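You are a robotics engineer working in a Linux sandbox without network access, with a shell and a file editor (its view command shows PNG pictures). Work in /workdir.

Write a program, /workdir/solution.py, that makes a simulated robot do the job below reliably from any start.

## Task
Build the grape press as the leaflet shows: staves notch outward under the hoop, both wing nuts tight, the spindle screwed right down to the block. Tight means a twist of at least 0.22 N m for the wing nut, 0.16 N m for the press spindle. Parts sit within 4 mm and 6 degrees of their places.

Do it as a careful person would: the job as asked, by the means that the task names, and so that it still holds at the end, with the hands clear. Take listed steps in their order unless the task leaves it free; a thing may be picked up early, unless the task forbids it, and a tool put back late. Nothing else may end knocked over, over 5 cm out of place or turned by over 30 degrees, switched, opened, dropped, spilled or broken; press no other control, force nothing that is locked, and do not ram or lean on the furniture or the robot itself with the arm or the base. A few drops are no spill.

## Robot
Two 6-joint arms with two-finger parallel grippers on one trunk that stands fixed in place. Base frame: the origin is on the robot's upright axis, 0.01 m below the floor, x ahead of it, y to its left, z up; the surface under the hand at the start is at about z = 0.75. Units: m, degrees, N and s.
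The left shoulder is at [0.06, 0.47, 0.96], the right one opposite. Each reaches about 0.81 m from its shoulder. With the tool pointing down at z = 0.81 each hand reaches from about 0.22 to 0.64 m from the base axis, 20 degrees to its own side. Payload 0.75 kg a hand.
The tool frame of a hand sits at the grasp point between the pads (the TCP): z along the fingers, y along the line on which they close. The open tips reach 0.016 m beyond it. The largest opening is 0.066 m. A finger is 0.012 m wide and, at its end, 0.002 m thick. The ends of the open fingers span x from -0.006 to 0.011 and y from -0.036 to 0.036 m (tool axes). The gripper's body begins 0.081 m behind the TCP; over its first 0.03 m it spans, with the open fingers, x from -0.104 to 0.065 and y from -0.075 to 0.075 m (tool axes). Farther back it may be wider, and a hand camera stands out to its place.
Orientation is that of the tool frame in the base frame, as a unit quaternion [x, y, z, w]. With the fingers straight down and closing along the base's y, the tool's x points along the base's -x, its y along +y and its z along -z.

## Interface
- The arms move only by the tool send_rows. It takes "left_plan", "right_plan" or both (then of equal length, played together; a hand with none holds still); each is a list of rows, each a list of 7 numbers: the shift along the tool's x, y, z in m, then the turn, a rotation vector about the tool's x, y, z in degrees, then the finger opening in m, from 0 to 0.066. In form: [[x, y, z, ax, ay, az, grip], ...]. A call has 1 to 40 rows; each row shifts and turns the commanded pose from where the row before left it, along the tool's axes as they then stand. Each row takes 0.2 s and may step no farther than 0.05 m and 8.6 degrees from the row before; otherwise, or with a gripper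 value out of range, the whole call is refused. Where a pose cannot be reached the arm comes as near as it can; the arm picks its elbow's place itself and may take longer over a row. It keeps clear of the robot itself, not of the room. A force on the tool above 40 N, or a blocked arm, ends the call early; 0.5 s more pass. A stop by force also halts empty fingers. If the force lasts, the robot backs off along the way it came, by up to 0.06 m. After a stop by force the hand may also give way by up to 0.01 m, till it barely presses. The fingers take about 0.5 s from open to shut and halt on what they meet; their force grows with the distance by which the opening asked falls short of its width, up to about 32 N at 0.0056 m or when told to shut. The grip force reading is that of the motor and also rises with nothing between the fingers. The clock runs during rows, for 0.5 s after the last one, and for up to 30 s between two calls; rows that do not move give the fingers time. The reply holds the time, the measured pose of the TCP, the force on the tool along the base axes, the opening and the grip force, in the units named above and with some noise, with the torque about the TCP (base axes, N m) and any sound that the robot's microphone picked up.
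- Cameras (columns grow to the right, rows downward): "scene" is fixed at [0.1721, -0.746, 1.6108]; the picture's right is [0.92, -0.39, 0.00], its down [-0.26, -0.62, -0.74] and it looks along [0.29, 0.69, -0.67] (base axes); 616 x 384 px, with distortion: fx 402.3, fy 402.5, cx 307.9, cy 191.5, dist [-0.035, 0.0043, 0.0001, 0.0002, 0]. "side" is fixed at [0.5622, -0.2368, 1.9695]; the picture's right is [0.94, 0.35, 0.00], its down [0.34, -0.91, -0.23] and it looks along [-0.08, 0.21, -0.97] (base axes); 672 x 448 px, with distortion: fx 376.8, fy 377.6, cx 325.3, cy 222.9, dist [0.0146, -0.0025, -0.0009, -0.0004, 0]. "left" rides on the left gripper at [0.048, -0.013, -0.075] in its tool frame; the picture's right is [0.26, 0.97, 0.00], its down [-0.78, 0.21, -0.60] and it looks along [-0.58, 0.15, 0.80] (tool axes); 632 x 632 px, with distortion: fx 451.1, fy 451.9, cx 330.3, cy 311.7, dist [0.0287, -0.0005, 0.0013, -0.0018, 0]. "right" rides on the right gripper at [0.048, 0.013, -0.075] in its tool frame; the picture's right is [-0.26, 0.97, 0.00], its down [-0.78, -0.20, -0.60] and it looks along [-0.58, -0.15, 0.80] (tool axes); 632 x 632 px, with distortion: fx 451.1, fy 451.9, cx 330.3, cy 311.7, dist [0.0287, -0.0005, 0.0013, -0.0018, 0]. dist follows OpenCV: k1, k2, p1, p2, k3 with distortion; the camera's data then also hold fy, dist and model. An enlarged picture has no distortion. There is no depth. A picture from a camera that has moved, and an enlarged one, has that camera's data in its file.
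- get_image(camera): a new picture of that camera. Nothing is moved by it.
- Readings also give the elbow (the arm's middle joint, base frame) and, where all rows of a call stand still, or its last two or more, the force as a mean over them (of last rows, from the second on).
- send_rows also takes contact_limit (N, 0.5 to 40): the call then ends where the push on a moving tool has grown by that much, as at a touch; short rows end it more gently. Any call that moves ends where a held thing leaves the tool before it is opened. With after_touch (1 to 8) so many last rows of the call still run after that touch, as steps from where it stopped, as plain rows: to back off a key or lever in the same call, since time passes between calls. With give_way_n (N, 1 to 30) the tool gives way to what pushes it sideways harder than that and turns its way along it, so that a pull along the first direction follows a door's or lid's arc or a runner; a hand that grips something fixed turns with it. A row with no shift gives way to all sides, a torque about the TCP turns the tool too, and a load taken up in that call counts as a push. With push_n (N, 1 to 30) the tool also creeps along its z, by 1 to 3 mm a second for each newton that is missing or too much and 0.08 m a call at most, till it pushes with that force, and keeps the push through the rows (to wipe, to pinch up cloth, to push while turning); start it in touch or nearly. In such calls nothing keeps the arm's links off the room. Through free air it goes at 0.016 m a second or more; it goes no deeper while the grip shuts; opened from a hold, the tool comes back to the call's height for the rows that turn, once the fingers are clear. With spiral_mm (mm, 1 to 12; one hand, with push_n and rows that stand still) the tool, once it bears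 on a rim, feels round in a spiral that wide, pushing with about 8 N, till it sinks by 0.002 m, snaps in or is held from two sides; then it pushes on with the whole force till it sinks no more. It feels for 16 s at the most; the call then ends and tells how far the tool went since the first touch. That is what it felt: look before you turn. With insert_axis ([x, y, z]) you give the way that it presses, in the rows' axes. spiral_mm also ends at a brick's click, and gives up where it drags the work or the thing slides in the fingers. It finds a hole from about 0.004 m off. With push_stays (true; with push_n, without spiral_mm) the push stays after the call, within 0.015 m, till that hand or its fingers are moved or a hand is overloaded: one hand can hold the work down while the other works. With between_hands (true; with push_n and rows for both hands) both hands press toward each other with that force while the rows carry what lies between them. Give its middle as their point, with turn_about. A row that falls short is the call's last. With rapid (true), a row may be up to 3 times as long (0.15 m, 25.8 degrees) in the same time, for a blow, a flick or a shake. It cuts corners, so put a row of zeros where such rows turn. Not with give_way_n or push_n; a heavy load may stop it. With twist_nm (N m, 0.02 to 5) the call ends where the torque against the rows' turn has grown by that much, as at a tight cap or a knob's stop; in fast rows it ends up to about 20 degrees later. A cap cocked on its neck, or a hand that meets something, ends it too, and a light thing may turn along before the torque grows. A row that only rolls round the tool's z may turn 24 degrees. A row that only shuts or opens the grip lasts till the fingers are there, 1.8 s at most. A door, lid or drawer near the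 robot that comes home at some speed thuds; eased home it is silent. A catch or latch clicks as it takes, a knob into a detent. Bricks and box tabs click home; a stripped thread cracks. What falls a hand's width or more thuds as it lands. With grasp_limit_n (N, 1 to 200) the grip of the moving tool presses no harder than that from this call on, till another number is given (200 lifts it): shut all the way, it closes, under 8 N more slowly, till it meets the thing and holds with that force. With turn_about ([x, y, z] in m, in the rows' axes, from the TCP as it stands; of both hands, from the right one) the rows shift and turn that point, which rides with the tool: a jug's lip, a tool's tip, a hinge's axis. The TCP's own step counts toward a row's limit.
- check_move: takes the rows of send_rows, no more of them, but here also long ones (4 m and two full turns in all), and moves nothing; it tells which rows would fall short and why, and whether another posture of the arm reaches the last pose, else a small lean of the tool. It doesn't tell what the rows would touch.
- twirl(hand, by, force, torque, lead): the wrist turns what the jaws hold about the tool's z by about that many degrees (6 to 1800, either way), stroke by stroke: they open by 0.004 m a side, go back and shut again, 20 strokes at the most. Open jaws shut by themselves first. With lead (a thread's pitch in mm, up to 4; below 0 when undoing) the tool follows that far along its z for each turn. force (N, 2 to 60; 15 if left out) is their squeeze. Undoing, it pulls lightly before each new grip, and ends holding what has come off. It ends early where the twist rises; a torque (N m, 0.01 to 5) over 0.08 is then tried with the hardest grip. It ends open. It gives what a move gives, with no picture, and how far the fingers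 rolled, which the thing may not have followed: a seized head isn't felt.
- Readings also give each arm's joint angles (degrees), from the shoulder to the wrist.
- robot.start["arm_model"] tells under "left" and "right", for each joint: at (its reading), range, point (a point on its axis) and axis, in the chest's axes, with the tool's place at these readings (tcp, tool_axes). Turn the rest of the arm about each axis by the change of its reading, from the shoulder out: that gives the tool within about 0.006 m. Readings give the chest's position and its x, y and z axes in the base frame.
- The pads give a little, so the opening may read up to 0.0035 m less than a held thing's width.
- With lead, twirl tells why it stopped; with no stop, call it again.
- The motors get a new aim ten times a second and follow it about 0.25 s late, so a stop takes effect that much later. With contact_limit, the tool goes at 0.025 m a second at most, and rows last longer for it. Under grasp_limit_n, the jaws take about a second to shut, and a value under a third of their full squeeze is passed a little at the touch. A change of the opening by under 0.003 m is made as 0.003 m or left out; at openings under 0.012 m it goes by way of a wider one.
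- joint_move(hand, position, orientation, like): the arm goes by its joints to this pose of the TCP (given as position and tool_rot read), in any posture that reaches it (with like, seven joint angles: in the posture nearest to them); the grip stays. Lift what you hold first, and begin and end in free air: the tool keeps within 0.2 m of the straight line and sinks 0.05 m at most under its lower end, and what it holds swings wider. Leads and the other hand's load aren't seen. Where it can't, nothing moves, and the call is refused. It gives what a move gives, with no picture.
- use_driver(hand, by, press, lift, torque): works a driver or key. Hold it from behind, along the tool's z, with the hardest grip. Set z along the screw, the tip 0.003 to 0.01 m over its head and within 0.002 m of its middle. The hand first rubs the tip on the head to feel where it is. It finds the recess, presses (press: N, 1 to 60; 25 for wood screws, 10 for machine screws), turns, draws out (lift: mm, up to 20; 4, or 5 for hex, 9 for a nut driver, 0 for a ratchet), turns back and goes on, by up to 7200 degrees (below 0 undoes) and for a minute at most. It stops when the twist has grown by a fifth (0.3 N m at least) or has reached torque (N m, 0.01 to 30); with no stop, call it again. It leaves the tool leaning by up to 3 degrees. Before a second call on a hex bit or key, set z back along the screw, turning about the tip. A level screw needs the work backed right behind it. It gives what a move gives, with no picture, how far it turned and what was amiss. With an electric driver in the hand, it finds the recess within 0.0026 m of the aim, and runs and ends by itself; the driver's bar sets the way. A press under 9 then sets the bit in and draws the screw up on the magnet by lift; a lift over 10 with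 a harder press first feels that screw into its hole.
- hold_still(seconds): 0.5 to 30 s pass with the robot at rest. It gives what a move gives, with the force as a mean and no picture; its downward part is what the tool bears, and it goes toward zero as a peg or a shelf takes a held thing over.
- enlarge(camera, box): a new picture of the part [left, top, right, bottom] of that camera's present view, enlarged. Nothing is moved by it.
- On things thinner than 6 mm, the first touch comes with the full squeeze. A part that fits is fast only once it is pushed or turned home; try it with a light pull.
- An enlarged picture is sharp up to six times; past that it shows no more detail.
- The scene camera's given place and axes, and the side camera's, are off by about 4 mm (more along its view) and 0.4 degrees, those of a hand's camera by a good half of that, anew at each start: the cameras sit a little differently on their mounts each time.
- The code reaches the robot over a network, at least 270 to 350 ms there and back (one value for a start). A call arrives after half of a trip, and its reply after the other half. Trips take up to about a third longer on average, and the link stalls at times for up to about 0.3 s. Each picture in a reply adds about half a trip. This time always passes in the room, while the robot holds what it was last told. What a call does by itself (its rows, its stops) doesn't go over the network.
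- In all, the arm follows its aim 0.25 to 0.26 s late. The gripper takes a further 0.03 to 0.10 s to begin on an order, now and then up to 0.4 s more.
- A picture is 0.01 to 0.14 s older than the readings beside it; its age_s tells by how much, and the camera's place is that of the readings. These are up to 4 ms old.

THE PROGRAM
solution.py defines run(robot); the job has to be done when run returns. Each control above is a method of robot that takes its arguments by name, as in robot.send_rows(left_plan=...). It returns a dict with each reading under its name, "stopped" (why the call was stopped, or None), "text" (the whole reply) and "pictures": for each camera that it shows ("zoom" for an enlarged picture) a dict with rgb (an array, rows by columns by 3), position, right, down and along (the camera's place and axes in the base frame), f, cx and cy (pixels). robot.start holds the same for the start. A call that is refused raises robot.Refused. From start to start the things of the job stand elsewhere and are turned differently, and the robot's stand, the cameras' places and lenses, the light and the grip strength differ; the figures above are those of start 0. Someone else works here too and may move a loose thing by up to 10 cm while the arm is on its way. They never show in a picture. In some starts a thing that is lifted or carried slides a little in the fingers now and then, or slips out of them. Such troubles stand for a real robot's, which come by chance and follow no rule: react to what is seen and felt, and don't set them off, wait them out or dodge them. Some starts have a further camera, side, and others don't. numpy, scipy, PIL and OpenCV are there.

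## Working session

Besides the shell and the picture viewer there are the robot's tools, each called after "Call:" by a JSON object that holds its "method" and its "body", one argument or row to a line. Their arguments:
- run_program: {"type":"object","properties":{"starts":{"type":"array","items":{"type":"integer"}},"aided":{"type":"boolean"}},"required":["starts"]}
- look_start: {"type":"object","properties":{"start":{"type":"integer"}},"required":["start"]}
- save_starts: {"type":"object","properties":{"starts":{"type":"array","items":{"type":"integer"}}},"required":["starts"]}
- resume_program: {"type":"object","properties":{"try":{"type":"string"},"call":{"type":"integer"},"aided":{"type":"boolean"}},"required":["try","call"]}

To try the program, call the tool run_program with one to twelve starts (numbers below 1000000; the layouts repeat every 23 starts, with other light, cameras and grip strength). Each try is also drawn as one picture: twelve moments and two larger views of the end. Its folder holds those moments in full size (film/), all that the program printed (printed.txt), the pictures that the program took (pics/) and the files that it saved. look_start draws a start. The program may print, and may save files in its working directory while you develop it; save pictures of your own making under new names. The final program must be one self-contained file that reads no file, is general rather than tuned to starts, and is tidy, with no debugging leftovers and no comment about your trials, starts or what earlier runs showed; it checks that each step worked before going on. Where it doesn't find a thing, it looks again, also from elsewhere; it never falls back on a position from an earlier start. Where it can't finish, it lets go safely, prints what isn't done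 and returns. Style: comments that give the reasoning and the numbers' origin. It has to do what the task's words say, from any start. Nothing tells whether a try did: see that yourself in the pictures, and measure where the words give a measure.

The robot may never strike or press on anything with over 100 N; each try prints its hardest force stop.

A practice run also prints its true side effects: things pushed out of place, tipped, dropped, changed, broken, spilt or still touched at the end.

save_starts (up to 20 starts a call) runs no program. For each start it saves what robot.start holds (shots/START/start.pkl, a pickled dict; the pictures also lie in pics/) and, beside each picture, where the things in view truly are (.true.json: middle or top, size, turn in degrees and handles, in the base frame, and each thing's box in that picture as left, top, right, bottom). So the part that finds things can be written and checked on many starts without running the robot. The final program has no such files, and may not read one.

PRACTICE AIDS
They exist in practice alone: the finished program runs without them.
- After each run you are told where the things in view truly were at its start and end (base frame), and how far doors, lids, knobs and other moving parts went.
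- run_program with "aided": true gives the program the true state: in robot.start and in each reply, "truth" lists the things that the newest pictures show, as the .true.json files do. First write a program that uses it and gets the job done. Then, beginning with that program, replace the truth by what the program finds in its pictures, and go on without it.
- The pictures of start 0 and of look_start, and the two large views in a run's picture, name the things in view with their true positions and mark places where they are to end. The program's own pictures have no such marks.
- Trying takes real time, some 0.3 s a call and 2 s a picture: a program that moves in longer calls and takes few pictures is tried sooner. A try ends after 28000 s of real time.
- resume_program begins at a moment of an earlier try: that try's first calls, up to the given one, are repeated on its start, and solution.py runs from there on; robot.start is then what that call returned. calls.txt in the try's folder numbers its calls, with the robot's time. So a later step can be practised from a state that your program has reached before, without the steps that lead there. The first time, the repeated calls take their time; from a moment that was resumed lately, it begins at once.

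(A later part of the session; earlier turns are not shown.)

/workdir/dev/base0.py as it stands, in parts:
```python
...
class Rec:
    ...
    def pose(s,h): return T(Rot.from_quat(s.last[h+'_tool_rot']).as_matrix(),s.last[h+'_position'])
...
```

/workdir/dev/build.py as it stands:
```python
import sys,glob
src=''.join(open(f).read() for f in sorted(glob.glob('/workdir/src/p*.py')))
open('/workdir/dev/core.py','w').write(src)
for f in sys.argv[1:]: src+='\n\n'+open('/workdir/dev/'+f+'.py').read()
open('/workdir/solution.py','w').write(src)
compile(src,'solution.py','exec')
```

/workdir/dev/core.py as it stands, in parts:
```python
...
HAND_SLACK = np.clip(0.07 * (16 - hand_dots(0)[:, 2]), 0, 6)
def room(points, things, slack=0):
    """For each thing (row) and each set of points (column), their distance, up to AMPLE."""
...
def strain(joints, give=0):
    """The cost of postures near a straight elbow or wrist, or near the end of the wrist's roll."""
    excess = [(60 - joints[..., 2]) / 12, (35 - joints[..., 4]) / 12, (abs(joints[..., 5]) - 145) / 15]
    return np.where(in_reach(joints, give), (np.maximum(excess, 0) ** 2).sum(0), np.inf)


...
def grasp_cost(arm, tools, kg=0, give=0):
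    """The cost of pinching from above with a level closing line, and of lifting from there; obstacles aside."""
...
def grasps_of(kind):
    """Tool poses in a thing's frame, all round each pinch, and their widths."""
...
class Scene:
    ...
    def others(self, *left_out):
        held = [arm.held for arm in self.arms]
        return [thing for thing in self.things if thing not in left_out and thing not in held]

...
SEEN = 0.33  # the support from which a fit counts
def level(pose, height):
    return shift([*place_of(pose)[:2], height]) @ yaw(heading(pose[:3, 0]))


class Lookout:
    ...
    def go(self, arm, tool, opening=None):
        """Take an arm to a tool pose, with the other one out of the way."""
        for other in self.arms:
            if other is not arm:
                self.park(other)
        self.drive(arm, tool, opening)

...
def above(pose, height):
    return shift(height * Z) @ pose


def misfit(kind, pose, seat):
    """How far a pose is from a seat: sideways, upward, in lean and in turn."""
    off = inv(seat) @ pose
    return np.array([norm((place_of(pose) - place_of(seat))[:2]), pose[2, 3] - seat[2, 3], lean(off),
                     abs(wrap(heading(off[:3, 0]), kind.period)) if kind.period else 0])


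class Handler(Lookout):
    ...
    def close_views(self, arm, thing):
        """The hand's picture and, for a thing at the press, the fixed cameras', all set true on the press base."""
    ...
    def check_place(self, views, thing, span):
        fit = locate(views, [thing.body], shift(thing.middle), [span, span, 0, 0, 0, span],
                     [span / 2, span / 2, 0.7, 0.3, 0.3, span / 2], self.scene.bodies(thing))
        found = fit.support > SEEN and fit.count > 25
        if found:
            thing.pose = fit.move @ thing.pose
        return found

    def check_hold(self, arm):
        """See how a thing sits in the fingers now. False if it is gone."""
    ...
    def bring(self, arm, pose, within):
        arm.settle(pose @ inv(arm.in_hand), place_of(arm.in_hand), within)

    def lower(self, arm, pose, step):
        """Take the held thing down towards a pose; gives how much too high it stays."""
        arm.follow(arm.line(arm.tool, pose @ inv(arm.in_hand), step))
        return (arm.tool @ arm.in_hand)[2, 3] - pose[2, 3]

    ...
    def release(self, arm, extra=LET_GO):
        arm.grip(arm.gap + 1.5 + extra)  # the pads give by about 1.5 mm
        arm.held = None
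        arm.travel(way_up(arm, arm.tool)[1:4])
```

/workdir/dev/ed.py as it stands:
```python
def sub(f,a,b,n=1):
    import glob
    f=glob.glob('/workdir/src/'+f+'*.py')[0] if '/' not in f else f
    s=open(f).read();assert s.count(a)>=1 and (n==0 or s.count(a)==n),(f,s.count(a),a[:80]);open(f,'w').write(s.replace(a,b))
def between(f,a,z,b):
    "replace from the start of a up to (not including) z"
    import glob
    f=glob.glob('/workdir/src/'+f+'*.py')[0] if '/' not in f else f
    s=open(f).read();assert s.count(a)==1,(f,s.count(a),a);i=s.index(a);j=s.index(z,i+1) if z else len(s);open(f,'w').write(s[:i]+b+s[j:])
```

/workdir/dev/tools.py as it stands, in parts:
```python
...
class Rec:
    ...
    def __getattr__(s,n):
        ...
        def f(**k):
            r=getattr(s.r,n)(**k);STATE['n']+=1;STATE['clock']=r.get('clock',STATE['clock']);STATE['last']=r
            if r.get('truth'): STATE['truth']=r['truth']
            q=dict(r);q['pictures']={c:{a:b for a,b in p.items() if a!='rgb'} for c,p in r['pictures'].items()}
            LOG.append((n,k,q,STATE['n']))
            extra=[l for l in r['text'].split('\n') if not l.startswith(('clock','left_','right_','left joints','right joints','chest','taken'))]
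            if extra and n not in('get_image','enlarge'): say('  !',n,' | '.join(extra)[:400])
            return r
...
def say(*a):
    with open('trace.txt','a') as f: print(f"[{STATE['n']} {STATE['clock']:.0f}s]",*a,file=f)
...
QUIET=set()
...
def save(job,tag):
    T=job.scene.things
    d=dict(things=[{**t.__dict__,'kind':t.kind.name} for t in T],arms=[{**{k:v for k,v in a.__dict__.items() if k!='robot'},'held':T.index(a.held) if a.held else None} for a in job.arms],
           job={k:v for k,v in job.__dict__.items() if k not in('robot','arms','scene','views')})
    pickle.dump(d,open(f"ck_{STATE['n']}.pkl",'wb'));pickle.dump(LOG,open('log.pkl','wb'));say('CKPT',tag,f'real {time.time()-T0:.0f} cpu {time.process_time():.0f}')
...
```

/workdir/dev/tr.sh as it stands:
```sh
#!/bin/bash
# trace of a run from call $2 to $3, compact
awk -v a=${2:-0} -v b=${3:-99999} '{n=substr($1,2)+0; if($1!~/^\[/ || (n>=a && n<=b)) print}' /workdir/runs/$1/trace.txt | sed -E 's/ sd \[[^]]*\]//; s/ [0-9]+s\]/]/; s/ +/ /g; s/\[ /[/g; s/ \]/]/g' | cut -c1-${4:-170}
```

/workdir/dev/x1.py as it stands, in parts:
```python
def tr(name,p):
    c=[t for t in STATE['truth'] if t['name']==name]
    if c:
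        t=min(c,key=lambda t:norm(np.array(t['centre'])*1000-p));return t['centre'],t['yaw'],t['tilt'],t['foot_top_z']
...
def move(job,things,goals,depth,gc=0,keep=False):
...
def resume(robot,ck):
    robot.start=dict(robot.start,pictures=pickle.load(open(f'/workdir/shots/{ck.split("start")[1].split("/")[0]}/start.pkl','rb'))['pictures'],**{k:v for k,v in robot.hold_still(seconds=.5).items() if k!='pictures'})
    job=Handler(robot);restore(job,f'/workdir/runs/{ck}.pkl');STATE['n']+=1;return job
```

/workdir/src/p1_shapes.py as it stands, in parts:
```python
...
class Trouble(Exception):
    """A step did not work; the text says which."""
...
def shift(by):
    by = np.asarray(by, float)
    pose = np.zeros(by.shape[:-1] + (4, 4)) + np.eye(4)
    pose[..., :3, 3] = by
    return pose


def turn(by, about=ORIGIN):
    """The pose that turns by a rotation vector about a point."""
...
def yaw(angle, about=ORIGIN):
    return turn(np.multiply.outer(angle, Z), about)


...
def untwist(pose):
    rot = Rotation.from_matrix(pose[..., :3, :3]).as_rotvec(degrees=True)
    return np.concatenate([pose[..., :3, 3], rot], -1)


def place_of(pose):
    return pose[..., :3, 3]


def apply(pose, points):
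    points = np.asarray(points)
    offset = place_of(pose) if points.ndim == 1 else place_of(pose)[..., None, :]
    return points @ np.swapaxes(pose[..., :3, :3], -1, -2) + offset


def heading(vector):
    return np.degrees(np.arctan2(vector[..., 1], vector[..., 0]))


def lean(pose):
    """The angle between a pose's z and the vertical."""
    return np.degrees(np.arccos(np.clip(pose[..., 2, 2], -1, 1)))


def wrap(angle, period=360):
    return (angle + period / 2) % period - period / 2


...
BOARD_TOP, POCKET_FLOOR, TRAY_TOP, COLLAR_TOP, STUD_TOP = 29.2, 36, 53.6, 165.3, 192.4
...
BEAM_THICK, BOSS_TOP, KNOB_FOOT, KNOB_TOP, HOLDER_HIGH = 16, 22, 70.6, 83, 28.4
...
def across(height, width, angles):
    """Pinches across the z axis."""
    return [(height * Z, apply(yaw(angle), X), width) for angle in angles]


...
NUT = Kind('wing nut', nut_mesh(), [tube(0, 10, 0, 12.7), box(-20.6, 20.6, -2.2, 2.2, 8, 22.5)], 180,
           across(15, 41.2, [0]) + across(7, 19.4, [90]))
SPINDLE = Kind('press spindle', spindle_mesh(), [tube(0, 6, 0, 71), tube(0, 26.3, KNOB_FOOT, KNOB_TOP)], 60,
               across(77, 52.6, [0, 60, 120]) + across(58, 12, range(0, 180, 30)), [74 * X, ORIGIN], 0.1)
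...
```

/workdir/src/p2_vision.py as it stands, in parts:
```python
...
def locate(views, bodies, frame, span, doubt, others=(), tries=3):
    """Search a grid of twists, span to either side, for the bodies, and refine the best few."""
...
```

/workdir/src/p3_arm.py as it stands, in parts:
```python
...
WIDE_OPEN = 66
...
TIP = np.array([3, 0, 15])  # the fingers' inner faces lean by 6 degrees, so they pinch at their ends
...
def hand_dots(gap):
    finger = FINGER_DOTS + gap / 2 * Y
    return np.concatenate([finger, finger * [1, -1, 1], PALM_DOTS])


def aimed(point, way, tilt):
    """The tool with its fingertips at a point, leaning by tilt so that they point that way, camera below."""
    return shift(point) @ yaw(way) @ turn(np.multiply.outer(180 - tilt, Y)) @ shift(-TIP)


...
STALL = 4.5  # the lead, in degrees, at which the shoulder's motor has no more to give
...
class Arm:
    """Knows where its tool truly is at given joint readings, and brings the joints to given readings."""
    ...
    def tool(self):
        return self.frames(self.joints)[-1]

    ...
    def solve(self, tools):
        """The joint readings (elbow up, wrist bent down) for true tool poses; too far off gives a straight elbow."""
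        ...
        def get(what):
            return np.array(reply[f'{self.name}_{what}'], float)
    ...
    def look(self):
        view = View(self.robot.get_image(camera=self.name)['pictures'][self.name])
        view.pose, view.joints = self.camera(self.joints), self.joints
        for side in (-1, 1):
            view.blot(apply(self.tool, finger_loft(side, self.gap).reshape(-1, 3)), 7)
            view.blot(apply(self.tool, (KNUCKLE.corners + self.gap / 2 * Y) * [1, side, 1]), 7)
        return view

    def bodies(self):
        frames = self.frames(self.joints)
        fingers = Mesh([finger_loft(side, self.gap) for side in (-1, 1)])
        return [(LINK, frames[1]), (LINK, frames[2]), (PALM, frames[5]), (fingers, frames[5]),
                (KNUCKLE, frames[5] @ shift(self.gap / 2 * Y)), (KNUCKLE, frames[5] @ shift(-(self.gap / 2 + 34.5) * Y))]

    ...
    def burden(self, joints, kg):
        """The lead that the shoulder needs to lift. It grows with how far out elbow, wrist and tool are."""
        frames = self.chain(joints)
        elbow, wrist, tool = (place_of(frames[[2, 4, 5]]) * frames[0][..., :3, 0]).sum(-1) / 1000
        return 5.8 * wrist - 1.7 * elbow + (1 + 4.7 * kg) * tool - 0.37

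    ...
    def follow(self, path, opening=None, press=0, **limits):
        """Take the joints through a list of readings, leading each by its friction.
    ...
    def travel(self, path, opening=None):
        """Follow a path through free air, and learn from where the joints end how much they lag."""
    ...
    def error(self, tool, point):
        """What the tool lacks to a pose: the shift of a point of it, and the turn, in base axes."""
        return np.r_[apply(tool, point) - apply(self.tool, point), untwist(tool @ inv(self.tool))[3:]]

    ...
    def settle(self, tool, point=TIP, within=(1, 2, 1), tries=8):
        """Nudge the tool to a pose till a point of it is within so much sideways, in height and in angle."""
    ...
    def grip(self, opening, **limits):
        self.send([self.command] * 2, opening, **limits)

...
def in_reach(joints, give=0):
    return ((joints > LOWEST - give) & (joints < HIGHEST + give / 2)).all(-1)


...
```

```bash
cd /workdir && cat > dev/x3.py <<'E'
def orbit(tool,axis,angles,pitch): return shift(np.multiply.outer(-pitch*angles/360,Z))@yaw(-angles,axis)@tool
def span(job,arm,th,tool,axis,width):
    A=np.arange(0,200,5.);T=orbit(tool,axis,A,0);J=arm.solve(T);ok=in_reach(J)&(J[:,2]>42)&(J[:,4]>14);n=int(np.cumprod(ok).sum())
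    if n<2: return 0
    g=room(apply(T[:n],hand_dots(width+8)),job.scene.others(th),HAND_SLACK).min(0);return 5*(int(np.cumprod(g>.5).sum())-1)
def best_stroke(job,th,axis):
    G,W=grasps_of(th.kind);best=(0,)
    for arm in job.arms:
        c=grasp_cost(arm,th.pose@G)
        for g in np.flatnonzero(np.isfinite(c)):
            s=span(job,arm,th,th.pose@G[g],axis,W[g])
            if s-c[g]>best[0] and W[g]!=12: best=(s-c[g],s,arm,G[g],W[g])
    return best[1:]
def stroke(job,arm,th,axis,S,pitch,press,piece=20,**lim):
    p=arm.tool@arm.in_hand;tool=shift([*axis[:2],p[2,3]])@yaw(heading(p[:3,0]))@inv(arm.in_hand)
    for a0 in np.arange(0,S,piece):
        ok=arm.follow(arm.solve(orbit(tool,axis,np.arange(a0+4,min(a0+piece,S)+.1,4),pitch)),press=press,**lim);p=arm.tool@arm.in_hand;r=STATE['last']
        say('turn',a0,int(ok),place_of(p)-axis,round(heading(p[:3,0])),'T',np.round(100*arm.torque),'F',np.round(r[arm.name+'_contact_force']),round(arm.gap,1),*tr(th.kind.name,axis)[1:])
        if not ok: return False
    return True
E
cat > dev/x2.py <<'E'
@guarded
def run(robot):
    job=resume(robot,'019_start0/ck_202');arm=[a for a in job.arms if a.held][0];th=arm.held;axis=place_of(job.target)
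    job.bring(arm,above(job.target,2),(.5,1.2,.8));job.lower(arm,above(job.target,-2),1.5);arm.follow([arm.joints],press=2);job.check_hold(arm);say('on',untwist(inv(job.target)@th.pose),tr('wing nut',axis))
    S=span(job,arm,th,arm.tool,axis,arm.gap);say('span',S,arm.joints)
    stroke(job,arm,th,axis,S,3,2)
    for i in range(2):
        job.check_hold(arm);job.release(arm,10);job.check_place(job.close_views(arm,th),th,4);say('LEFT',untwist(inv(job.target)@th.pose),tr('wing nut',axis));save(job,'stroke')
        S,arm,g,w=best_stroke(job,th,axis);say('STROKE',S,arm.name,w,180-lean(g))
        job.go(arm,above(th.pose@g,25),w+10);arm.settle(above(th.pose@g,22),within=(2,3,2));arm.settle(th.pose@g,within=(1.2,1.2,1.5));arm.grip(0);arm.held,arm.in_hand=th,inv(arm.tool)@th.pose
        stroke(job,arm,th,axis,S,3,0,40)
    save(job,'held')
E
python3 dev/build.py tools x1 x3 x2
```

```text
(no output)
```

Call:
{"method": "resume_program", "body": {
  "try": "019_start0",
  "call": 202,
  "aided": true
}}

```text
start 0: the program ran to its end; ended at 404 s after 42 calls; force stops 0; side effects: bpress nut0 is still touched; picture: runs/020_start0/film.png
truly, at the start (base frame, m): oak stave middle [0.621, 0.494, 0.797], turned -146.0 degrees; oak stave middle [0.477, 0.391, 0.797], turned 177.0 degrees; oak stave middle [0.474, 0.326, 0.797], turned 177.0 degrees; oak stave middle [0.386, 0.227, 0.797], turned 55.0 degrees; oak stave middle [0.746, 0.49, 0.797], turned 73.0 degrees; oak stave middle [0.567, 0.386, 0.797], turned 177.0 degrees; oak stave middle [0.563, 0.321, 0.797], turned 177.0 degrees; oak stave middle [0.668, 0.208, 0.797], turned 56.0 degrees; iron hoop middle [0.693, 0.353, 0.757], turned -82.0 degrees; pressing plate middle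 [0.325, -0.058, 0.77], turned -65.0 degrees; pressing block middle [0.529, -0.184, 0.792], turned -65.0 degrees; press beam middle [0.641, -0.332, 0.761], turned -85.0 degrees; wing nut middle [0.303, -0.242, 0.761], turned 141.0 degrees; wing nut middle [0.401, -0.303, 0.761], turned 139.0 degrees; press spindle middle [0.505, -0.289, 0.767], turned -140.0 degrees
truly, at the end (base frame, m): oak stave middle [0.621, 0.494, 0.797], turned -146.0 degrees; oak stave middle [0.477, 0.391, 0.797], turned 177.0 degrees; oak stave middle [0.474, 0.326, 0.797], turned 177.0 degrees; oak stave middle [0.386, 0.227, 0.797], turned 55.0 degrees; oak stave middle [0.746, 0.49, 0.797], turned 73.0 degrees; oak stave middle [0.567, 0.386, 0.797], turned 177.0 degrees; oak stave middle [0.563, 0.321, 0.797], turned 177.0 degrees; oak stave middle [0.668, 0.208, 0.797], turned 56.0 degrees; iron hoop middle [0.693, 0.353, 0.757], turned -82.0 degrees; pressing plate middle [0.504, 0.047, 0.824], turned -58.0 degrees; pressing block middle [0.503, 0.048, 0.858], turned -143.0 degrees; press beam middle [0.504, 0.047, 0.926], turned -93.0 degrees; wing nut middle [0.498, -0.058, 0.95], turned -11.0 degrees; wing nut middle [0.401, -0.303, 0.761], turned 139.0 degrees; press spindle middle [0.505, -0.289, 0.767], turned -139.0 degrees; leaflet middle [0.804, 0.033, 0.882], turned -89.0 degrees
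```

```bash
cd /workdir && dev/tr.sh 020_start0 | grep -v "check_hold\|resume"
```

```text
[207] settle True 4 [0.1 -0. 0.6 -0.2 -0.1 -0.1] q [31.5 37.6 60.2 38.7 66.6 -78.7]
[208] lower [-0.2 -0.3 1.7 -0. 0. 0.2]
[212] on [1. -0.2 -1.5 -0. 0.5 0.5] ([0.498, -0.058, 0.951], -96.0, 0, [0.94, 0.963])
[212] span 120 [31.3 37.8 60.6 39.4 66.4 -79.7]
[213] turn 0 1 [-0.5 -0.6 -1.2] -100 T [-17. 54. 33.] F [17. 8. 2.] 17.4 -116.0 0 [0.94, 0.963]
[214] turn 20 1 [-0.7 -0.4 -1.4] -121 T [-29. 64. 25.] F [12. 6. 2.] 17.4 -136.0 0 [0.939, 0.963]
[215] turn 40 1 [-0.7 -0.4 -1.3] -141 T [35. -11. 7.] F [-12. -14. 4.] 17.4 -156.0 0 [0.939, 0.962]
[216] turn 60 1 [-0.8 0. -1.5] -161 T [32. 0. 17.] F [-11. -14. 6.] 17.4 -176.0 0 [0.939, 0.962]
[217] turn 80 1 [-1. 0.3 -1.6] 179 T [26. -6. 25.] F [-16. -22. 2.] 17.4 164.0 0 [0.939, 0.962]
[218] turn 100 1 [-0.8 0.4 -1.6] 159 T [33. -11. 27.] F [-19. -28. 0.] 17.4 144.0 0 [0.939, 0.962]
[226] check_place sup 0.52 n 346 [-0. -0.3 0.5 0. -0.1 1.7]
[226] LEFT [-0.1 -0.4 -1.9 0.4 0.2 -118.2] ([0.498, -0.058, 0.951], 144.0, 0, [0.939, 0.962])
[226] CKPT stroke real 313 cpu 2
[226] STROKE 95 right 41.2 50.0
[227] settle True 0 [-0.4 1.9 3. -0.1 0.2 0.1] q [34.7 22.8 85. 46.3 35.3 -66.1]
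[228] settle True 1 [0.7 0.3 -0.6 -0.3 0.1 -0.1] q [34.6 24.5 87.5 50.4 32.5 -71.2]
[230] ! send_rows stopped in row 12 (right hand): the held thing left the tool; the commanded pose is now the measured one
[230] turn 0 0 [-3.8 -1.8 -5.2] 121 T [-51. 12. -34.] F [-3. 1. 3.] 16.2 48.0 0 [0.939, 0.962]
[238] check_place sup 0.34 n 276 [-0.1 -0.1 0.2 -0. 0.1 -0.]
[238] LEFT [0.1 -0.3 -2.4 0.7 0. -155.8] ([0.498, -0.058, 0.95], 48.0, 0, [0.939, 0.962])
[238] CKPT stroke real 334 cpu 2
[238] STROKE 60 right 41.2 70.0
[240] settle True 1 [0.8 -0.8 1.2 0. 1. 0.6] q [48.7 19. 104.6 -125.2 18.4 130.8]
[241] settle True 1 [0.6 0.8 0.8 -0. 0.1 -0.2] q [49.4 22. 105.6 -131.2 22.5 137.5]
[243] turn 0 1 [-0.3 -0.1 -2.8] 83 T [18. -1. 46.] F [-8. -17. 3.] 16.5 9.0 0 [0.939, 0.962]
[244] turn 40 1 [-0.3 -0.1 -2.7] 63 T [9. -11. 48.] F [-13. -25. 4.] 16.5 -11.0 0 [0.939, 0.962]
[244] CKPT held real 346 cpu 2
[244] END real 346 cpu 2
```

```bash
cd /workdir && cat > src/p7_screw.py <<'E'


# ---------------------------------------------------------------------------------------------
# Turning threads
# ---------------------------------------------------------------------------------------------

# pitch: mm a turn. torque: what the task calls tight. opening: lets the fingers pass round it.
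# holds: (heading of the closing line on the thing, how far off that may be, height on its axis,
# how far the fingertips go past that point).
Thread = namedtuple('Thread', 'pitch torque opening holds')
THREADS = {NUT: Thread(1.5, 0.22, 58, [(90, 15, 10, 3), (0, 15, 17, 8)]),
           SPINDLE: Thread(6, 0.16, WIDE_OPEN, [(0, 90, 79, 6)])}
WAYS, TILTS = np.meshgrid(np.arange(0, -360, -5), np.arange(-70, 71, 5))
# The tool as for aimed(), with its fingertips by bite past a height on the thread's axis.
Stance = namedtuple('Stance', 'way tilt height bite')


def stance_tools(thing, stances):
    way, tilt, height, bite = np.moveaxis(np.array(stances, float), -1, 0)
    return aimed(place_of(thing.pose) + np.multiply.outer(height, Z), way, tilt) @ shift(np.multiply.outer(bite, Z))


def evenly(path, step):
    """The postures of a fine path between which no joint goes much farther than step."""
    gone = np.r_[0, np.cumsum(abs(np.diff(path, axis=0)).max(1))]
    return path[np.searchsorted(gone, np.linspace(0, gone[-1], int(gone[-1] / step) + 2)[1:] - 1e-9)]


class Turner(Handler):
    """Screws wing nuts and the spindle down."""

    def swings(self, arm, thing, tools):
        """For tools that stand 5 degrees apart along their rows, how far the hand can swing on from each."""
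        joints = arm.solve(tools)
        free = (strain(joints) < 3) & (arm.burden(joints, 0) < STALL - 0.8)
        if free.any():
            dots = apply(tools[free], hand_dots(THREADS[thing.kind].opening))
            free[free] = room(dots, self.scene.others(thing), HAND_SLACK).min(0) > 1
        return 5 * np.cumprod([np.roll(free, -k, -1) for k in range(37)], 0)[1:].sum(0)

    def best_stroke(self, thing, arm_now, stance_now):
        """The arm, the stance to start from and the angle of the longest stroke on a thing as it stands."""
        best = 0, None, None, 0
        for arm, (line, leeway, height, bite) in itertools.product(self.arms, THREADS[thing.kind].holds):
            stances = np.stack(np.broadcast_arrays(WAYS, TILTS, height, bite), -1)
            angles = self.swings(arm, thing, stance_tools(thing, stances))
            askew = abs(wrap(WAYS + 90 - heading(thing.pose[:3, 0]) - line, 180))
            worth = (angles > 0) * (askew <= leeway) * (100 + angles - 8 * askew / leeway - abs(TILTS - 30) / 10)
            worth = worth * (np.where(abs(TILTS - stance_now.tilt) < 20, 1, 0.9) if arm is arm_now else 0.8)
            k = np.unravel_index(worth.argmax(), worth.shape)
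            if worth[k] > best[0]:
                best = worth[k], arm, Stance(*stances[k]), angles[k]
        if not best[0]:
            raise Trouble(f'no hand can swing round the {thing.kind.name}')
        return best[1:]

    def check_thread(self, views, thing):
        """See how high a thing is on its thread and how it is turned. False if it is not upright on it."""
        fit = locate(views, [thing.body], thing.pose, [0, 0, 3, 0, 0, thing.kind.period / 2],
                     [0.4, 0.4, 2, 0.2, 0.2, 90], self.scene.bodies(thing))
        if fit.support > SEEN:
            pose = fit.move @ thing.pose
            thing.pose = level(pose, pose[2, 3])
        return fit.support > SEEN

    def swing(self, arm, thing, angle, **limits):
        """Turn what the hand holds clockwise and down along its thread. False if it was stopped."""
        angles, start = np.arange(angle + 1.0), arm.tool
        moves = shift(np.outer(-angles / 360 * THREADS[thing.kind].pitch, Z)) @ yaw(-angles, place_of(thing.pose))
        through = arm.follow(evenly(arm.solve(moves @ start), 5), **limits)
        gone = -heading((arm.tool @ inv(start))[:3, 0])
        thing.pose = moves[abs(wrap(angles - gone)).argmin()] @ thing.pose
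        return through

    def swing_back(self, arm, thing, stance, new):
        path = arm.solve(stance_tools(thing, np.linspace(stance, new._replace(
            way=stance.way + wrap(new.way - stance.way - 120) + 120), 90)))
        return path if in_reach(path, 3).all() else None

    def take_stance(self, thing, arm, stance):
        """Bring the open fingers round a thing for its next stroke."""
        opening = THREADS[thing.kind].opening
        for _ in range(3):
            old_arm, old = arm, stance
            arm, stance, angle = self.best_stroke(thing, arm, stance)
            path = self.swing_back(arm, thing, old, stance) if arm is old_arm and abs(old.tilt - stance.tilt) < 20 else None
            if path is None:
                self.go(arm, above(stance_tools(thing, stance), 25), opening)
            else:
                arm.travel(evenly(path, 7), opening)
            arm.settle(stance_tools(thing, stance), within=(2, 2, 3))
            expected = thing.pose
            if not self.check_thread([arm.look()], thing):
                raise Trouble(f'the {thing.kind.name} is off its thread')
            if thing.kind is SPINDLE or misfit(thing.kind, thing.pose, expected)[3] < 8:
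                break
        arm.settle(stance_tools(thing, stance), within=(2, 2, 3))
        return arm, stance, angle
E
cat > dev/x2.py <<'E'
@guarded
def run(robot):
    global Handler;Handler=Turner;QUIET.add('check_thread');Arm.settle=_settle
    job=resume(robot,'020_start0/ck_226');arm=job.arms[1];axis=place_of(job.target);th=min((t for t in job.scene.things if t.kind is NUT),key=lambda t:norm(t.middle-axis));st=Stance(0,999,0,0);bad=0
    for i in range(30):
        arm,st,S=job.take_stance(th,arm,st);z=th.pose[2,3]-axis[2];y0=tr('wing nut',axis)[1]
        if z<-9.5: job.st=tuple(st);save(job,'low')
        arm.grip(0);g=arm.gap;ok=job.swing(arm,th,S,twist_nm=.25);t=tr('wing nut',axis);d=(y0-t[1]+30)%360-30
        say('S',S,np.array(st),round(z,1),int(ok),d,round(g),round(arm.gap),t[3][0],np.round(100*arm.torque),arm.error(stance_tools(th,st._replace(way=st.way-S)),TIP))
        st=st._replace(way=heading(arm.tool[:3,1])-90);arm.grip(58)
        bad+=z<-9.5 and d<S-20
        if bad>2: break
E
python3 dev/build.py tools x1 x2
```

```text
(no output)
```

Call:
{"method": "resume_program", "body": {
  "try": "020_start0",
  "call": 226,
  "aided": true
}}

```text
start 0: the program ran to its end; ended at 878 s after 141 calls; force stops 2, the hardest at 40 N; side effects: none; picture: runs/021_start0/film.png
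truly, at the start (base frame, m): oak stave middle [0.621, 0.494, 0.797], turned -146.0 degrees; oak stave middle [0.477, 0.391, 0.797], turned 177.0 degrees; oak stave middle [0.474, 0.326, 0.797], turned 177.0 degrees; oak stave middle [0.386, 0.227, 0.797], turned 55.0 degrees; oak stave middle [0.746, 0.49, 0.797], turned 73.0 degrees; oak stave middle [0.567, 0.386, 0.797], turned 177.0 degrees; oak stave middle [0.563, 0.321, 0.797], turned 177.0 degrees; oak stave middle [0.668, 0.208, 0.797], turned 56.0 degrees; iron hoop middle [0.693, 0.353, 0.757], turned -82.0 degrees; pressing plate middle [0.325, -0.058, 0.77], turned -65.0 degrees; pressing block middle [0.529, -0.184, 0.792], turned -65.0 degrees; press beam middle [0.641, -0.332, 0.761], turned -85.0 degrees; wing nut middle [0.303, -0.242, 0.761], turned 141.0 degrees; wing nut middle [0.401, -0.303, 0.761], turned 139.0 degrees; press spindle middle [0.505, -0.289, 0.767], turned -140.0 degrees
truly, at the end (base frame, m): oak stave middle [0.621, 0.494, 0.797], turned -146.0 degrees; oak stave middle [0.477, 0.391, 0.797], turned 177.0 degrees; oak stave middle [0.474, 0.326, 0.797], turned 177.0 degrees; oak stave middle [0.386, 0.227, 0.797], turned 55.0 degrees; oak stave middle [0.746, 0.49, 0.797], turned 73.0 degrees; oak stave middle [0.567, 0.386, 0.797], turned 177.0 degrees; oak stave middle [0.563, 0.321, 0.797], turned 177.0 degrees; oak stave middle [0.668, 0.208, 0.797], turned 56.0 degrees; iron hoop middle [0.693, 0.353, 0.757], turned -82.0 degrees; pressing plate middle [0.504, 0.047, 0.824], turned -58.0 degrees; pressing block middle [0.503, 0.048, 0.858], turned -143.0 degrees; press beam middle [0.504, 0.047, 0.926], turned -93.0 degrees; wing nut middle [0.498, -0.058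, 0.942], turned -134.0 degrees; wing nut middle [0.401, -0.303, 0.761], turned 139.0 degrees; press spindle middle [0.505, -0.289, 0.767], turned -139.0 degrees; leaflet middle [0.804, 0.033, 0.882], turned -89.0 degrees
```

```bash
cd /workdir && dev/tr.sh 021_start0 0 9999 230 | grep -v "resume"
```

```text
[230] misfit [0.7 -0.3 0.4 14.9]
[232] misfit [0.4 0.1 0. 0.8]
[234] S 95 [-290 45 17 8] -2.2 1 97.0 40 40 0.939 [30. -37. 34.] [0.5 -1.1 0.8 0.1 0.1 -0.1]
[238] misfit [0.3 -0.1 0. 1.8]
[240] S 85 [-300 40 10 3] -2.7 1 85.0 18 18 0.938 [40. -8. 32.] [0.5 -1.1 0.1 0.1 -0. -0.9]
[243] misfit [0.1 0.2 0. 1.]
[246] S 90 [-295 40 17 8] -2.8 1 91.0 41 41 0.938 [16. -20. 33.] [0.1 -1.2 -0.6 -0.3 0.5 -1.4]
[249] misfit [0.2 -0.2 0. 0.6]
[251] S 90 [-295 40 10 3] -3.3 1 91.0 18 18 0.938 [38. -8. 34.] [0.1 -0.9 0.7 -0.3 -0.3 -0.7]
[254] misfit [0.3 0.1 0. 3.3]
[256] S 90 [-295 40 17 8] -3.6 1 90.0 41 41 0.937 [51. -15. 36.] [0.6 -1.4 1.6 -0.5 -0.7 -1.4]
[259] misfit [0.2 -0.1 0. 0.7]
[261] S 90 [-295 40 10 3] -4.1 1 89.0 18 18 0.937 [30. -4. 37.] [0.7 -1.3 -1.2 -0.2 0.2 -1.4]
[264] misfit [0.2 -0. 0. 1.2]
[266] S 90 [-295 40 17 8] -4.4 1 89.0 41 41 0.937 [35. -3. 35.] [0.8 -1.5 1. -0.5 -0.3 -0.9]
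[269] misfit [0.3 -0.2 0. 0.5]
[271] S 90 [-295 40 10 3] -5.0 1 91.0 18 18 0.936 [35. -4. 40.] [-0.2 -0.7 -1.7 -0.1 0.4 -0.8]
[274] misfit [0.2 0.3 0. 3.2]
[276] ! send_rows stopped in row 10 (right hand): the held thing left the tool; the commanded pose is now the measured one
[276] S 95 [-290 40 17 8] -5.1 0 66.0 40 16 0.936 [4. -29. -2.] [0.6 -7.2 -3.8 -0.1 0.3 -73.1]
[279] misfit [0.8 -0.4 0. 43.2]
[283] misfit [0.4 0.7 0. 0.3]
[285] S 115 [-270 40 10 3] -4.9 1 116.0 18 18 0.935 [27. 1. 35.] [1.1 -1.7 0.1 -1.2 0.9 -1.2]
[288] misfit [0.8 -0.8 0. 3.]
[290] S 90 [-295 40 17 8] -6.2 1 90.0 40 40 0.935 [29. 4. 29.] [-0.8 -1.1 -0.6 -0.5 -0.2 -0.7]
[293] misfit [0. 0.1 0. 0.6]
[295] S 90 [-295 40 10 3] -6.4 1 89.0 18 18 0.935 [36. -10. 36.] [0.2 -1. -0.3 -0.2 0. -0.9]
[298] misfit [0.1 0.2 0. 1.]
[300] S 90 [-295 40 17 8] -6.6 1 90.0 41 40 0.934 [36. -5. 31.] [0.5 -1.5 0.9 -0.3 -0.1 -0.7]
[303] misfit [0.2 -0.4 0. 0.5]
[305] S 90 [-295 40 10 3] -7.4 1 91.0 18 18 0.934 [34. -4. 32.] [-0.5 -0.9 -0.4 0. -0. -0.4]
[308] misfit [0.1 0.5 0. 2.6]
[310] S 90 [-295 40 17 8] -7.2 1 91.0 40 40 0.933 [31. -31. 27.] [0.2 -1.4 0.9 -0.4 -0.4 -0.3]
[313] misfit [0.3 -0.3 0. 0.7]
[315] S 85 [-300 40 10 3] -7.9 1 84.0 18 18 0.933 [31. -11. 40.] [0.4 -1.4 0. -0.2 -0.1 -0.9]
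[318] misfit [0.3 0.1 0. 1.9]
[320] S 90 [-295 40 17 8] -8.1 1 91.0 41 41 0.933 [34. -15. 34.] [0.1 -1.2 -0.6 -0.5 -0.3 -0.4]
[323] misfit [0.3 -0. 0. 0.9]
[325] S 90 [-295 40 10 3] -8.6 1 90.0 18 18 0.932 [35. -17. 31.] [0.9 -1.7 0.3 -0.4 -0.6 -0.3]
[328] misfit [0.1 -0.1 0. 1.3]
[330] S 90 [-295 40 17 8] -9.0 1 91.0 41 41 0.932 [55. -20. 33.] [0.4 -1.6 -0.2 -0.4 -0.7 -0.]
[333] misfit [0.1 0.3 0. 0.3]
[335] S 90 [-295 40 10 3] -9.1 1 89.0 18 18 0.932 [33. -22. 38.] [0.6 -1.6 -1. -0.4 -0.2 -1.]
[338] misfit [0.2 -0.1 0. 1.5]
[340] S 90 [-295 40 17 8] -9.5 1 90.0 41 41 0.931 [48. -9. 36.] [-0.8 -1.2 -0.3 -0.3 -0.3 -0.9]
[343] misfit [0.1 -0.4 0. 0.7]
[343] CKPT low real 435 cpu 14
[345] S 90 [-295 40 10 3] -10.3 1 90.0 18 18 0.931 [30. -18. 38.] [-0.4 -1.2 -0.9 -0. 0.1 -0.7]
[348] misfit [0.5 0.3 0. 3.2]
[348] CKPT low real 458 cpu 14
[350] S 90 [-295 40 17 8] -10.4 1 64.0 41 41 0.931 [38. -9. 46.] [1.8 -1.9 -0.2 -0.1 -0.6 -0.8]
[353] misfit [0.2 0.1 0. 26.5]
[355] misfit [0. 0.1 0. 1.3]
[355] CKPT low real 482 cpu 15
[357] ! send_rows stops so far: 1, the hardest at 40 N | stopped in row 35 (right hand): the force on the tool passed its limit at 40 N (the readings are from after the stop); the commanded pose is now the measured one
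[357] S 115 [-270 40 10 3] -10.6 0 28.0 18 28 0.931 [3. 22. -17.] [7.1 2.6 -3. 2.1 -1.7 -10.6]
[358] ! send_rows stops so far: 1, the hardest at 40 N
[359] ! send_rows stops so far: 1, the hardest at 40 N
[360] ! send_rows stops so far: 1, the hardest at 40 N
[361] ! send_rows stops so far: 1, the hardest at 40 N
[362] misfit [0.2 0.3 0. 75.5]
[363] ! send_rows stops so far: 1, the hardest at 40 N
[364] misfit [0. 0.5 0. 0.3]
[364] CKPT low real 511 cpu 17
[365] ! send_rows stops so far: 1, the hardest at 40 N
[366] ! send_rows stops so far: 2, the hardest at 40 N | stopped in row 29 (right hand): the force on the tool passed its limit at 40 N (the readings are from after the stop); the commanded pose is now the measured one
[366] S 90 [-295 40 10 3] -10.3 0 3.0 18 28 0.931 [-7. 24. -44.] [5.1 2.3 -0.8 3.3 -0.6 -13.1]
[367] ! send_rows stops so far: 2, the hardest at 40 N
[367] END real 524 cpu 17
```

```bash
cd /workdir && sed -i "s/'chest','taken'))/'chest','taken','stops so far'))/" dev/tools.py && cat > dev/x2.py <<'E'
@guarded
def run(robot):
    global Handler;Handler=Turner;QUIET.add('check_thread');Arm.settle=_settle
    job=resume(robot,'021_start0/ck_348');arm=job.arms[1];axis=place_of(job.target);th=min((t for t in job.scene.things if t.kind is NUT),key=lambda t:norm(t.middle-axis));st=Stance(*job.st)
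    for n,a0 in((22,20),(18,0)):
        arm.grip(0);T=arm.tool;y0=tr('wing nut',axis)[1]
        for k in range(n):
            a=a0+3*k+3;ok=arm.follow(arm.solve(yaw(-np.linspace(a-(3 if k else a),a,4 if k else 9)[1:],axis)@T));r=STATE['last']
            say(a,round(-heading((arm.tool@inv(T))[:3,0]),1),wrap(y0-tr('wing nut',axis)[1]),round(arm.gap,1),r['right_gripper_force'],np.int32(100*arm.torque),np.int32(r['right_contact_force']))
            if not ok: break
        st=st._replace(way=heading(arm.tool[:3,1])-90);arm.grip(58);job.check_thread([arm.look()],th);THREADS[NUT].holds[1:]=[];arm,st,S=job.take_stance(th,arm,st)
E
python3 dev/build.py tools x1 x2
```

```text
(no output)
```

Call:
{"method": "resume_program", "body": {
  "try": "021_start0",
  "call": 348,
  "aided": true
}}

```text
start 0: the program ran to its end; ended at 950 s after 62 calls; force stops 0; side effects: none; picture: runs/022_start0/film.png
truly, at the start (base frame, m): oak stave middle [0.621, 0.494, 0.797], turned -146.0 degrees; oak stave middle [0.477, 0.391, 0.797], turned 177.0 degrees; oak stave middle [0.474, 0.326, 0.797], turned 177.0 degrees; oak stave middle [0.386, 0.227, 0.797], turned 55.0 degrees; oak stave middle [0.746, 0.49, 0.797], turned 73.0 degrees; oak stave middle [0.567, 0.386, 0.797], turned 177.0 degrees; oak stave middle [0.563, 0.321, 0.797], turned 177.0 degrees; oak stave middle [0.668, 0.208, 0.797], turned 56.0 degrees; iron hoop middle [0.693, 0.353, 0.757], turned -82.0 degrees; pressing plate middle [0.325, -0.058, 0.77], turned -65.0 degrees; pressing block middle [0.529, -0.184, 0.792], turned -65.0 degrees; press beam middle [0.641, -0.332, 0.761], turned -85.0 degrees; wing nut middle [0.303, -0.242, 0.761], turned 141.0 degrees;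 wing nut middle [0.401, -0.303, 0.761], turned 139.0 degrees; press spindle middle [0.505, -0.289, 0.767], turned -140.0 degrees
truly, at the end (base frame, m): oak stave middle [0.621, 0.494, 0.797], turned -146.0 degrees; oak stave middle [0.477, 0.391, 0.797], turned 177.0 degrees; oak stave middle [0.474, 0.326, 0.797], turned 177.0 degrees; oak stave middle [0.386, 0.227, 0.797], turned 55.0 degrees; oak stave middle [0.746, 0.49, 0.797], turned 73.0 degrees; oak stave middle [0.567, 0.386, 0.797], turned 177.0 degrees; oak stave middle [0.563, 0.321, 0.797], turned 177.0 degrees; oak stave middle [0.668, 0.208, 0.797], turned 56.0 degrees; iron hoop middle [0.693, 0.353, 0.757], turned -82.0 degrees; pressing plate middle [0.504, 0.047, 0.824], turned -58.0 degrees; pressing block middle [0.503, 0.048, 0.858], turned -143.0 degrees; press beam middle [0.504, 0.047, 0.926], turned -93.0 degrees; wing nut middle [0.498, -0.058, 0.942], turned -111.0 degrees; wing nut middle [0.401, -0.303, 0.761], turned 139.0 degrees; press spindle middle [0.505, -0.289, 0.767], turned -139.0 degrees; leaflet middle [0.804, 0.033, 0.882], turned -89.0 degrees
```

```bash
cd /workdir && dev/tr.sh 022_start0 0 9999 230 | grep -v "resume" | cut -d' ' -f2-
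```

```text
23 23.1 23.0 40.6 31.9 [42 -14 6] [1 0 -1]
26 25.6 26.0 40.6 31.7 [28 -19 11] [-2 -4 0]
29 29.1 29.0 40.6 31.7 [40 -14 9] [-14 -15 0]
32 31.9 32.0 40.6 31.7 [45 -12 10] [-12 -15 0]
35 34.6 35.0 40.6 32.4 [42 -17 15] [-9 -13 0]
38 37.7 38.0 40.6 31.6 [38 -9 18] [-11 -13 0]
41 40.3 41.0 40.6 32.1 [34 -31 19] [-9 -15 -1]
44 43.7 44.0 40.6 31.7 [37 -7 24] [-9 -14 0]
47 46.3 47.0 40.6 32.3 [28 -20 28] [-11 -16 0]
50 49.6 50.0 40.6 32.2 [30 -13 28] [-11 -15 0]
53 52.4 53.0 40.6 31.3 [20 -20 26] [-11 -17 0]
56 55.3 56.0 40.6 31.7 [44 -13 41] [-11 -17 0]
59 58.4 59.0 40.6 31.8 [52 -11 51] [-10 -17 1]
62 61.0 61.0 40.6 32.2 [42 -3 68] [-12 -21 0]
65 63.4 62.0 40.6 32.6 [23 -4 67] [-12 -20 0]
68 66.5 62.0 40.9 31.6 [12 -15 60] [-13 -19 0]
71 70.5 62.0 40.9 32.2 [51 -5 52] [-13 -22 0]
74 73.0 62.0 40.9 31.9 [31 -28 62] [-13 -23 0]
77 75.7 63.0 40.9 32.3 [19 -27 69] [-13 -22 0]
80 78.5 63.0 40.9 32.4 [18 -27 70] [-15 -25 0]
83 81.8 63.0 40.6 32.3 [41 -28 72] [-13 -23 0]
86 85.0 63.0 40.6 32.1 [39 -6 52] [-15 -25 0]
misfit [0.6 -0.1 0. 71.4]
misfit [1. 0. 0. 1.6]
3 2.3 0.0 18.0 31.9 [-31 11 54] [21 13 1]
6 5.4 0.0 18.0 31.7 [-14 27 43] [20 11 1]
9 8.4 0.0 18.0 31.6 [-11 39 43] [19 10 2]
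12 11.4 0.0 17.7 31.7 [-17 40 42] [17 9 1]
15 14.9 0.0 17.7 32.5 [-10 50 40] [15 8 2]
18 17.9 0.0 17.7 31.9 [-19 47 32] [16 7 2]
21 20.7 0.0 17.4 32.0 [-16 51 25] [17 9 2]
24 23.7 0.0 17.1 31.8 [-21 51 30] [15 8 2]
27 26.4 0.0 17.1 32.1 [-26 56 32] [15 8 2]
30 29.4 0.0 17.1 32.2 [-23 41 28] [17 11 1]
33 32.4 0.0 17.1 31.8 [-27 51 27] [13 8 2]
36 35.7 0.0 17.4 31.9 [-13 55 49] [16 9 2]
39 38.2 2.0 17.7 32.3 [-23 72 70] [16 9 4]
42 41.0 4.0 18.0 32.0 [-1 46 57] [-4 -5 1]
45 43.8 6.0 18.3 32.2 [43 3 57] [-8 -11 1]
48 46.9 6.0 19.1 32.8 [41 -4 74] [-8 -11 0]
51 50.1 7.0 20.0 31.8 [8 31 60] [-4 -7 4]
54 53.1 8.0 20.6 32.0 [60 0 81] [-9 -14 0]
misfit [0.5 0.1 0. 0.7]
END real 498 cpu 2
```

```bash
cd /workdir && cat >> src/p7_screw.py <<'E'

    def start_thread(self, arm, mouth):
        """Set the held thing on the mouth of its thread and give it a first stroke. False if it won't catch."""
        thing = arm.held
        self.go(arm, above(mouth, 22) @ inv(arm.in_hand))
        for _ in range(4):
            self.bring(arm, above(mouth, 8), (2, 3, 2))
            if not self.check_hold(arm):
                return False
            self.bring(arm, above(mouth, 2), (0.6, 1.2, 1))
            self.lower(arm, above(mouth, -4), 1.5)
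            arm.follow([arm.joints], press=2)
            thing.pose = level(mouth, (arm.tool @ arm.in_hand)[2, 3])
            self.swing(arm, thing, self.swings(arm, thing, yaw(WAYS[0], place_of(mouth)) @ arm.tool, 6)[0], press=2)
            # A pull of 2 or 3 N: a thing that has caught holds the hand down.
            low = arm.tool
            arm.follow(arm.line(low, above(low, 9), 3))
            if not self.check_hold(arm):
                return False
            if (misfit(thing.kind, thing.pose, mouth)[:3] < [2.5, 0, 5]).all():
                arm.follow([arm.joints + [0, 0.2, 0, 0, 0, 0]])
                return True
            self.go(arm, above(mouth, 12) @ inv(arm.in_hand))
        return False
E
cat > /tmp/ed3.py <<'E'
import sys;sys.path.insert(0,'/workdir/dev')
from ed import *
sub('p7',"def swings(self, arm, thing, tools):","def swings(self, arm, thing, tools, bearable=3):")
sub('p7',"(strain(joints) < 3)","(strain(joints) < bearable)")
sub('p1',"across(15, 41.2, [0]) + across(7, 19.4, [90]))","across(7, 19.4, [90]))")
E
python3 /tmp/ed3.py; cat > dev/x2.py <<'E'
@guarded
def run(robot):
    global Handler;Handler=Turner
    job=resume(robot,'019_start22/ck_'+os.environ.get('CK','CKN'));P=job.scene.base.pose
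    ring=lambda z,step,y=0:P@shift([0,y,z])@yaw(np.arange(0,360,step))
    th=[t for t in job.scene.things if t.kind is SPINDLE][0];c=move(job,[th],ring(COLLAR_TOP+BOSS_TOP,10),0,keep=True);arm=c.arm;axis=place_of(c.target);job.target=c.target;save(job,'held')
    ok=job.start_thread(arm,c.target);say('started',ok,tr(th.kind.name,axis));assert ok
    job.release(arm,14);save(job,'started');st=Stance(0,999,0,0);Arm.settle=_settle;bad=0
    for i in range(60):
        arm,st,S=job.take_stance(th,arm,st);z=th.pose[2,3]-axis[2];y0=tr(th.kind.name,axis)[1];QUIET.add('check_thread')
        if z<-33: job.st=tuple(st);save(job,'low')
        arm.grip(0);g=arm.gap;ok=job.swing(arm,th,S);t=tr(th.kind.name,axis);d=(y0-t[1]+30)%360-30
        say('S',S,np.array(st),round(z,1),int(ok),d,round(g),round(arm.gap),t[3][0],int(100*arm.torque[2]))
        st=st._replace(way=heading(arm.tool[:3,1])-90);arm.grip(66)
        bad+=d<S-30
        if bad>2: break
E
n=$(grep "CKPT press beam" runs/019_start22/trace.txt | sed -E 's/\[([0-9]+).*/\1/'); echo $n; sed -i "s/CKN/$n/" dev/x2.py; python3 dev/build.py tools x1 x2
```

```text
154
```

Call:
{"method": "resume_program", "body": {
  "try": "019_start22",
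  "call": 154,
  "aided": true
}}

```text
start 22: the program ran to its end; ended at 405 s after 92 calls; force stops 1, the hardest at 40 N; side effects: none; picture: runs/023_start22/film.png
truly, at the start (base frame, m): oak stave middle [0.477, 0.451, 0.791], turned 153.0 degrees; oak stave middle [0.365, 0.335, 0.791], turned 99.0 degrees; oak stave middle [0.369, 0.22, 0.791], turned -88.0 degrees; oak stave middle [0.438, 0.211, 0.791], turned -5.0 degrees; oak stave middle [0.753, 0.404, 0.791], turned -91.0 degrees; oak stave middle [0.583, 0.342, 0.791], turned 175.0 degrees; oak stave middle [0.578, 0.277, 0.791], turned 175.0 degrees; oak stave middle [0.378, 0.141, 0.791], turned -76.0 degrees; iron hoop middle [0.689, 0.29, 0.75], turned -5.0 degrees; pressing plate middle [0.308, -0.079, 0.764], turned -36.0 degrees; pressing block middle [0.55, -0.153, 0.786], turned 78.0 degrees; press beam middle [0.631, -0.379, 0.754], turned 108.0 degrees; wing nut middle [0.339, -0.248, 0.755], turned 89.0 degrees; wing nut middle [0.428, -0.494, 0.755], turned 136.0 degrees; press spindle middle [0.451, -0.333, 0.761], turned -173.0 degrees
truly, at the end (base frame, m): oak stave middle [0.477, 0.451, 0.791], turned 153.0 degrees; oak stave middle [0.365, 0.335, 0.791], turned 99.0 degrees; oak stave middle [0.369, 0.22, 0.791], turned -88.0 degrees; oak stave middle [0.438, 0.211, 0.791], turned -5.0 degrees; oak stave middle [0.753, 0.404, 0.791], turned -91.0 degrees; oak stave middle [0.583, 0.342, 0.791], turned 175.0 degrees; oak stave middle [0.578, 0.277, 0.791], turned 175.0 degrees; oak stave middle [0.378, 0.141, 0.791], turned -76.0 degrees; iron hoop middle [0.689, 0.29, 0.75], turned -5.0 degrees; pressing plate middle [0.512, 0.005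, 0.818], turned -36.0 degrees; pressing block middle [0.513, 0.005, 0.852], turned -12.0 degrees; press beam middle [0.509, 0.006, 0.919], turned 85.0 degrees; wing nut middle [0.339, -0.248, 0.755], turned 89.0 degrees; wing nut middle [0.428, -0.494, 0.755], turned 136.0 degrees; press spindle middle [0.509, 0.006, 0.947], turned -140.0 degrees; leaflet middle [0.745, -0.021, 0.876], turned -92.0 degrees
Traceback (most recent call last):
  File "solution.py", line 1438, in run
    try: f(Rec(robot))
         ~^^^^^^^^^^^^
  File "solution.py", line 1491, in run
    arm,st,S=job.take_stance(th,arm,st);z=th.pose[2,3]-axis[2];y0=tr(th.kind.name,axis)[1];QUIET.add('check_thread')
             ~~~~~~~~~~~~~~~^^^^^^^^^^^
  File "solution.py", line 1349, in take_stance
    raise Trouble(f'the {thing.kind.name} is off its thread')
<run_path>.Trouble: the press spindle is off its thread
```

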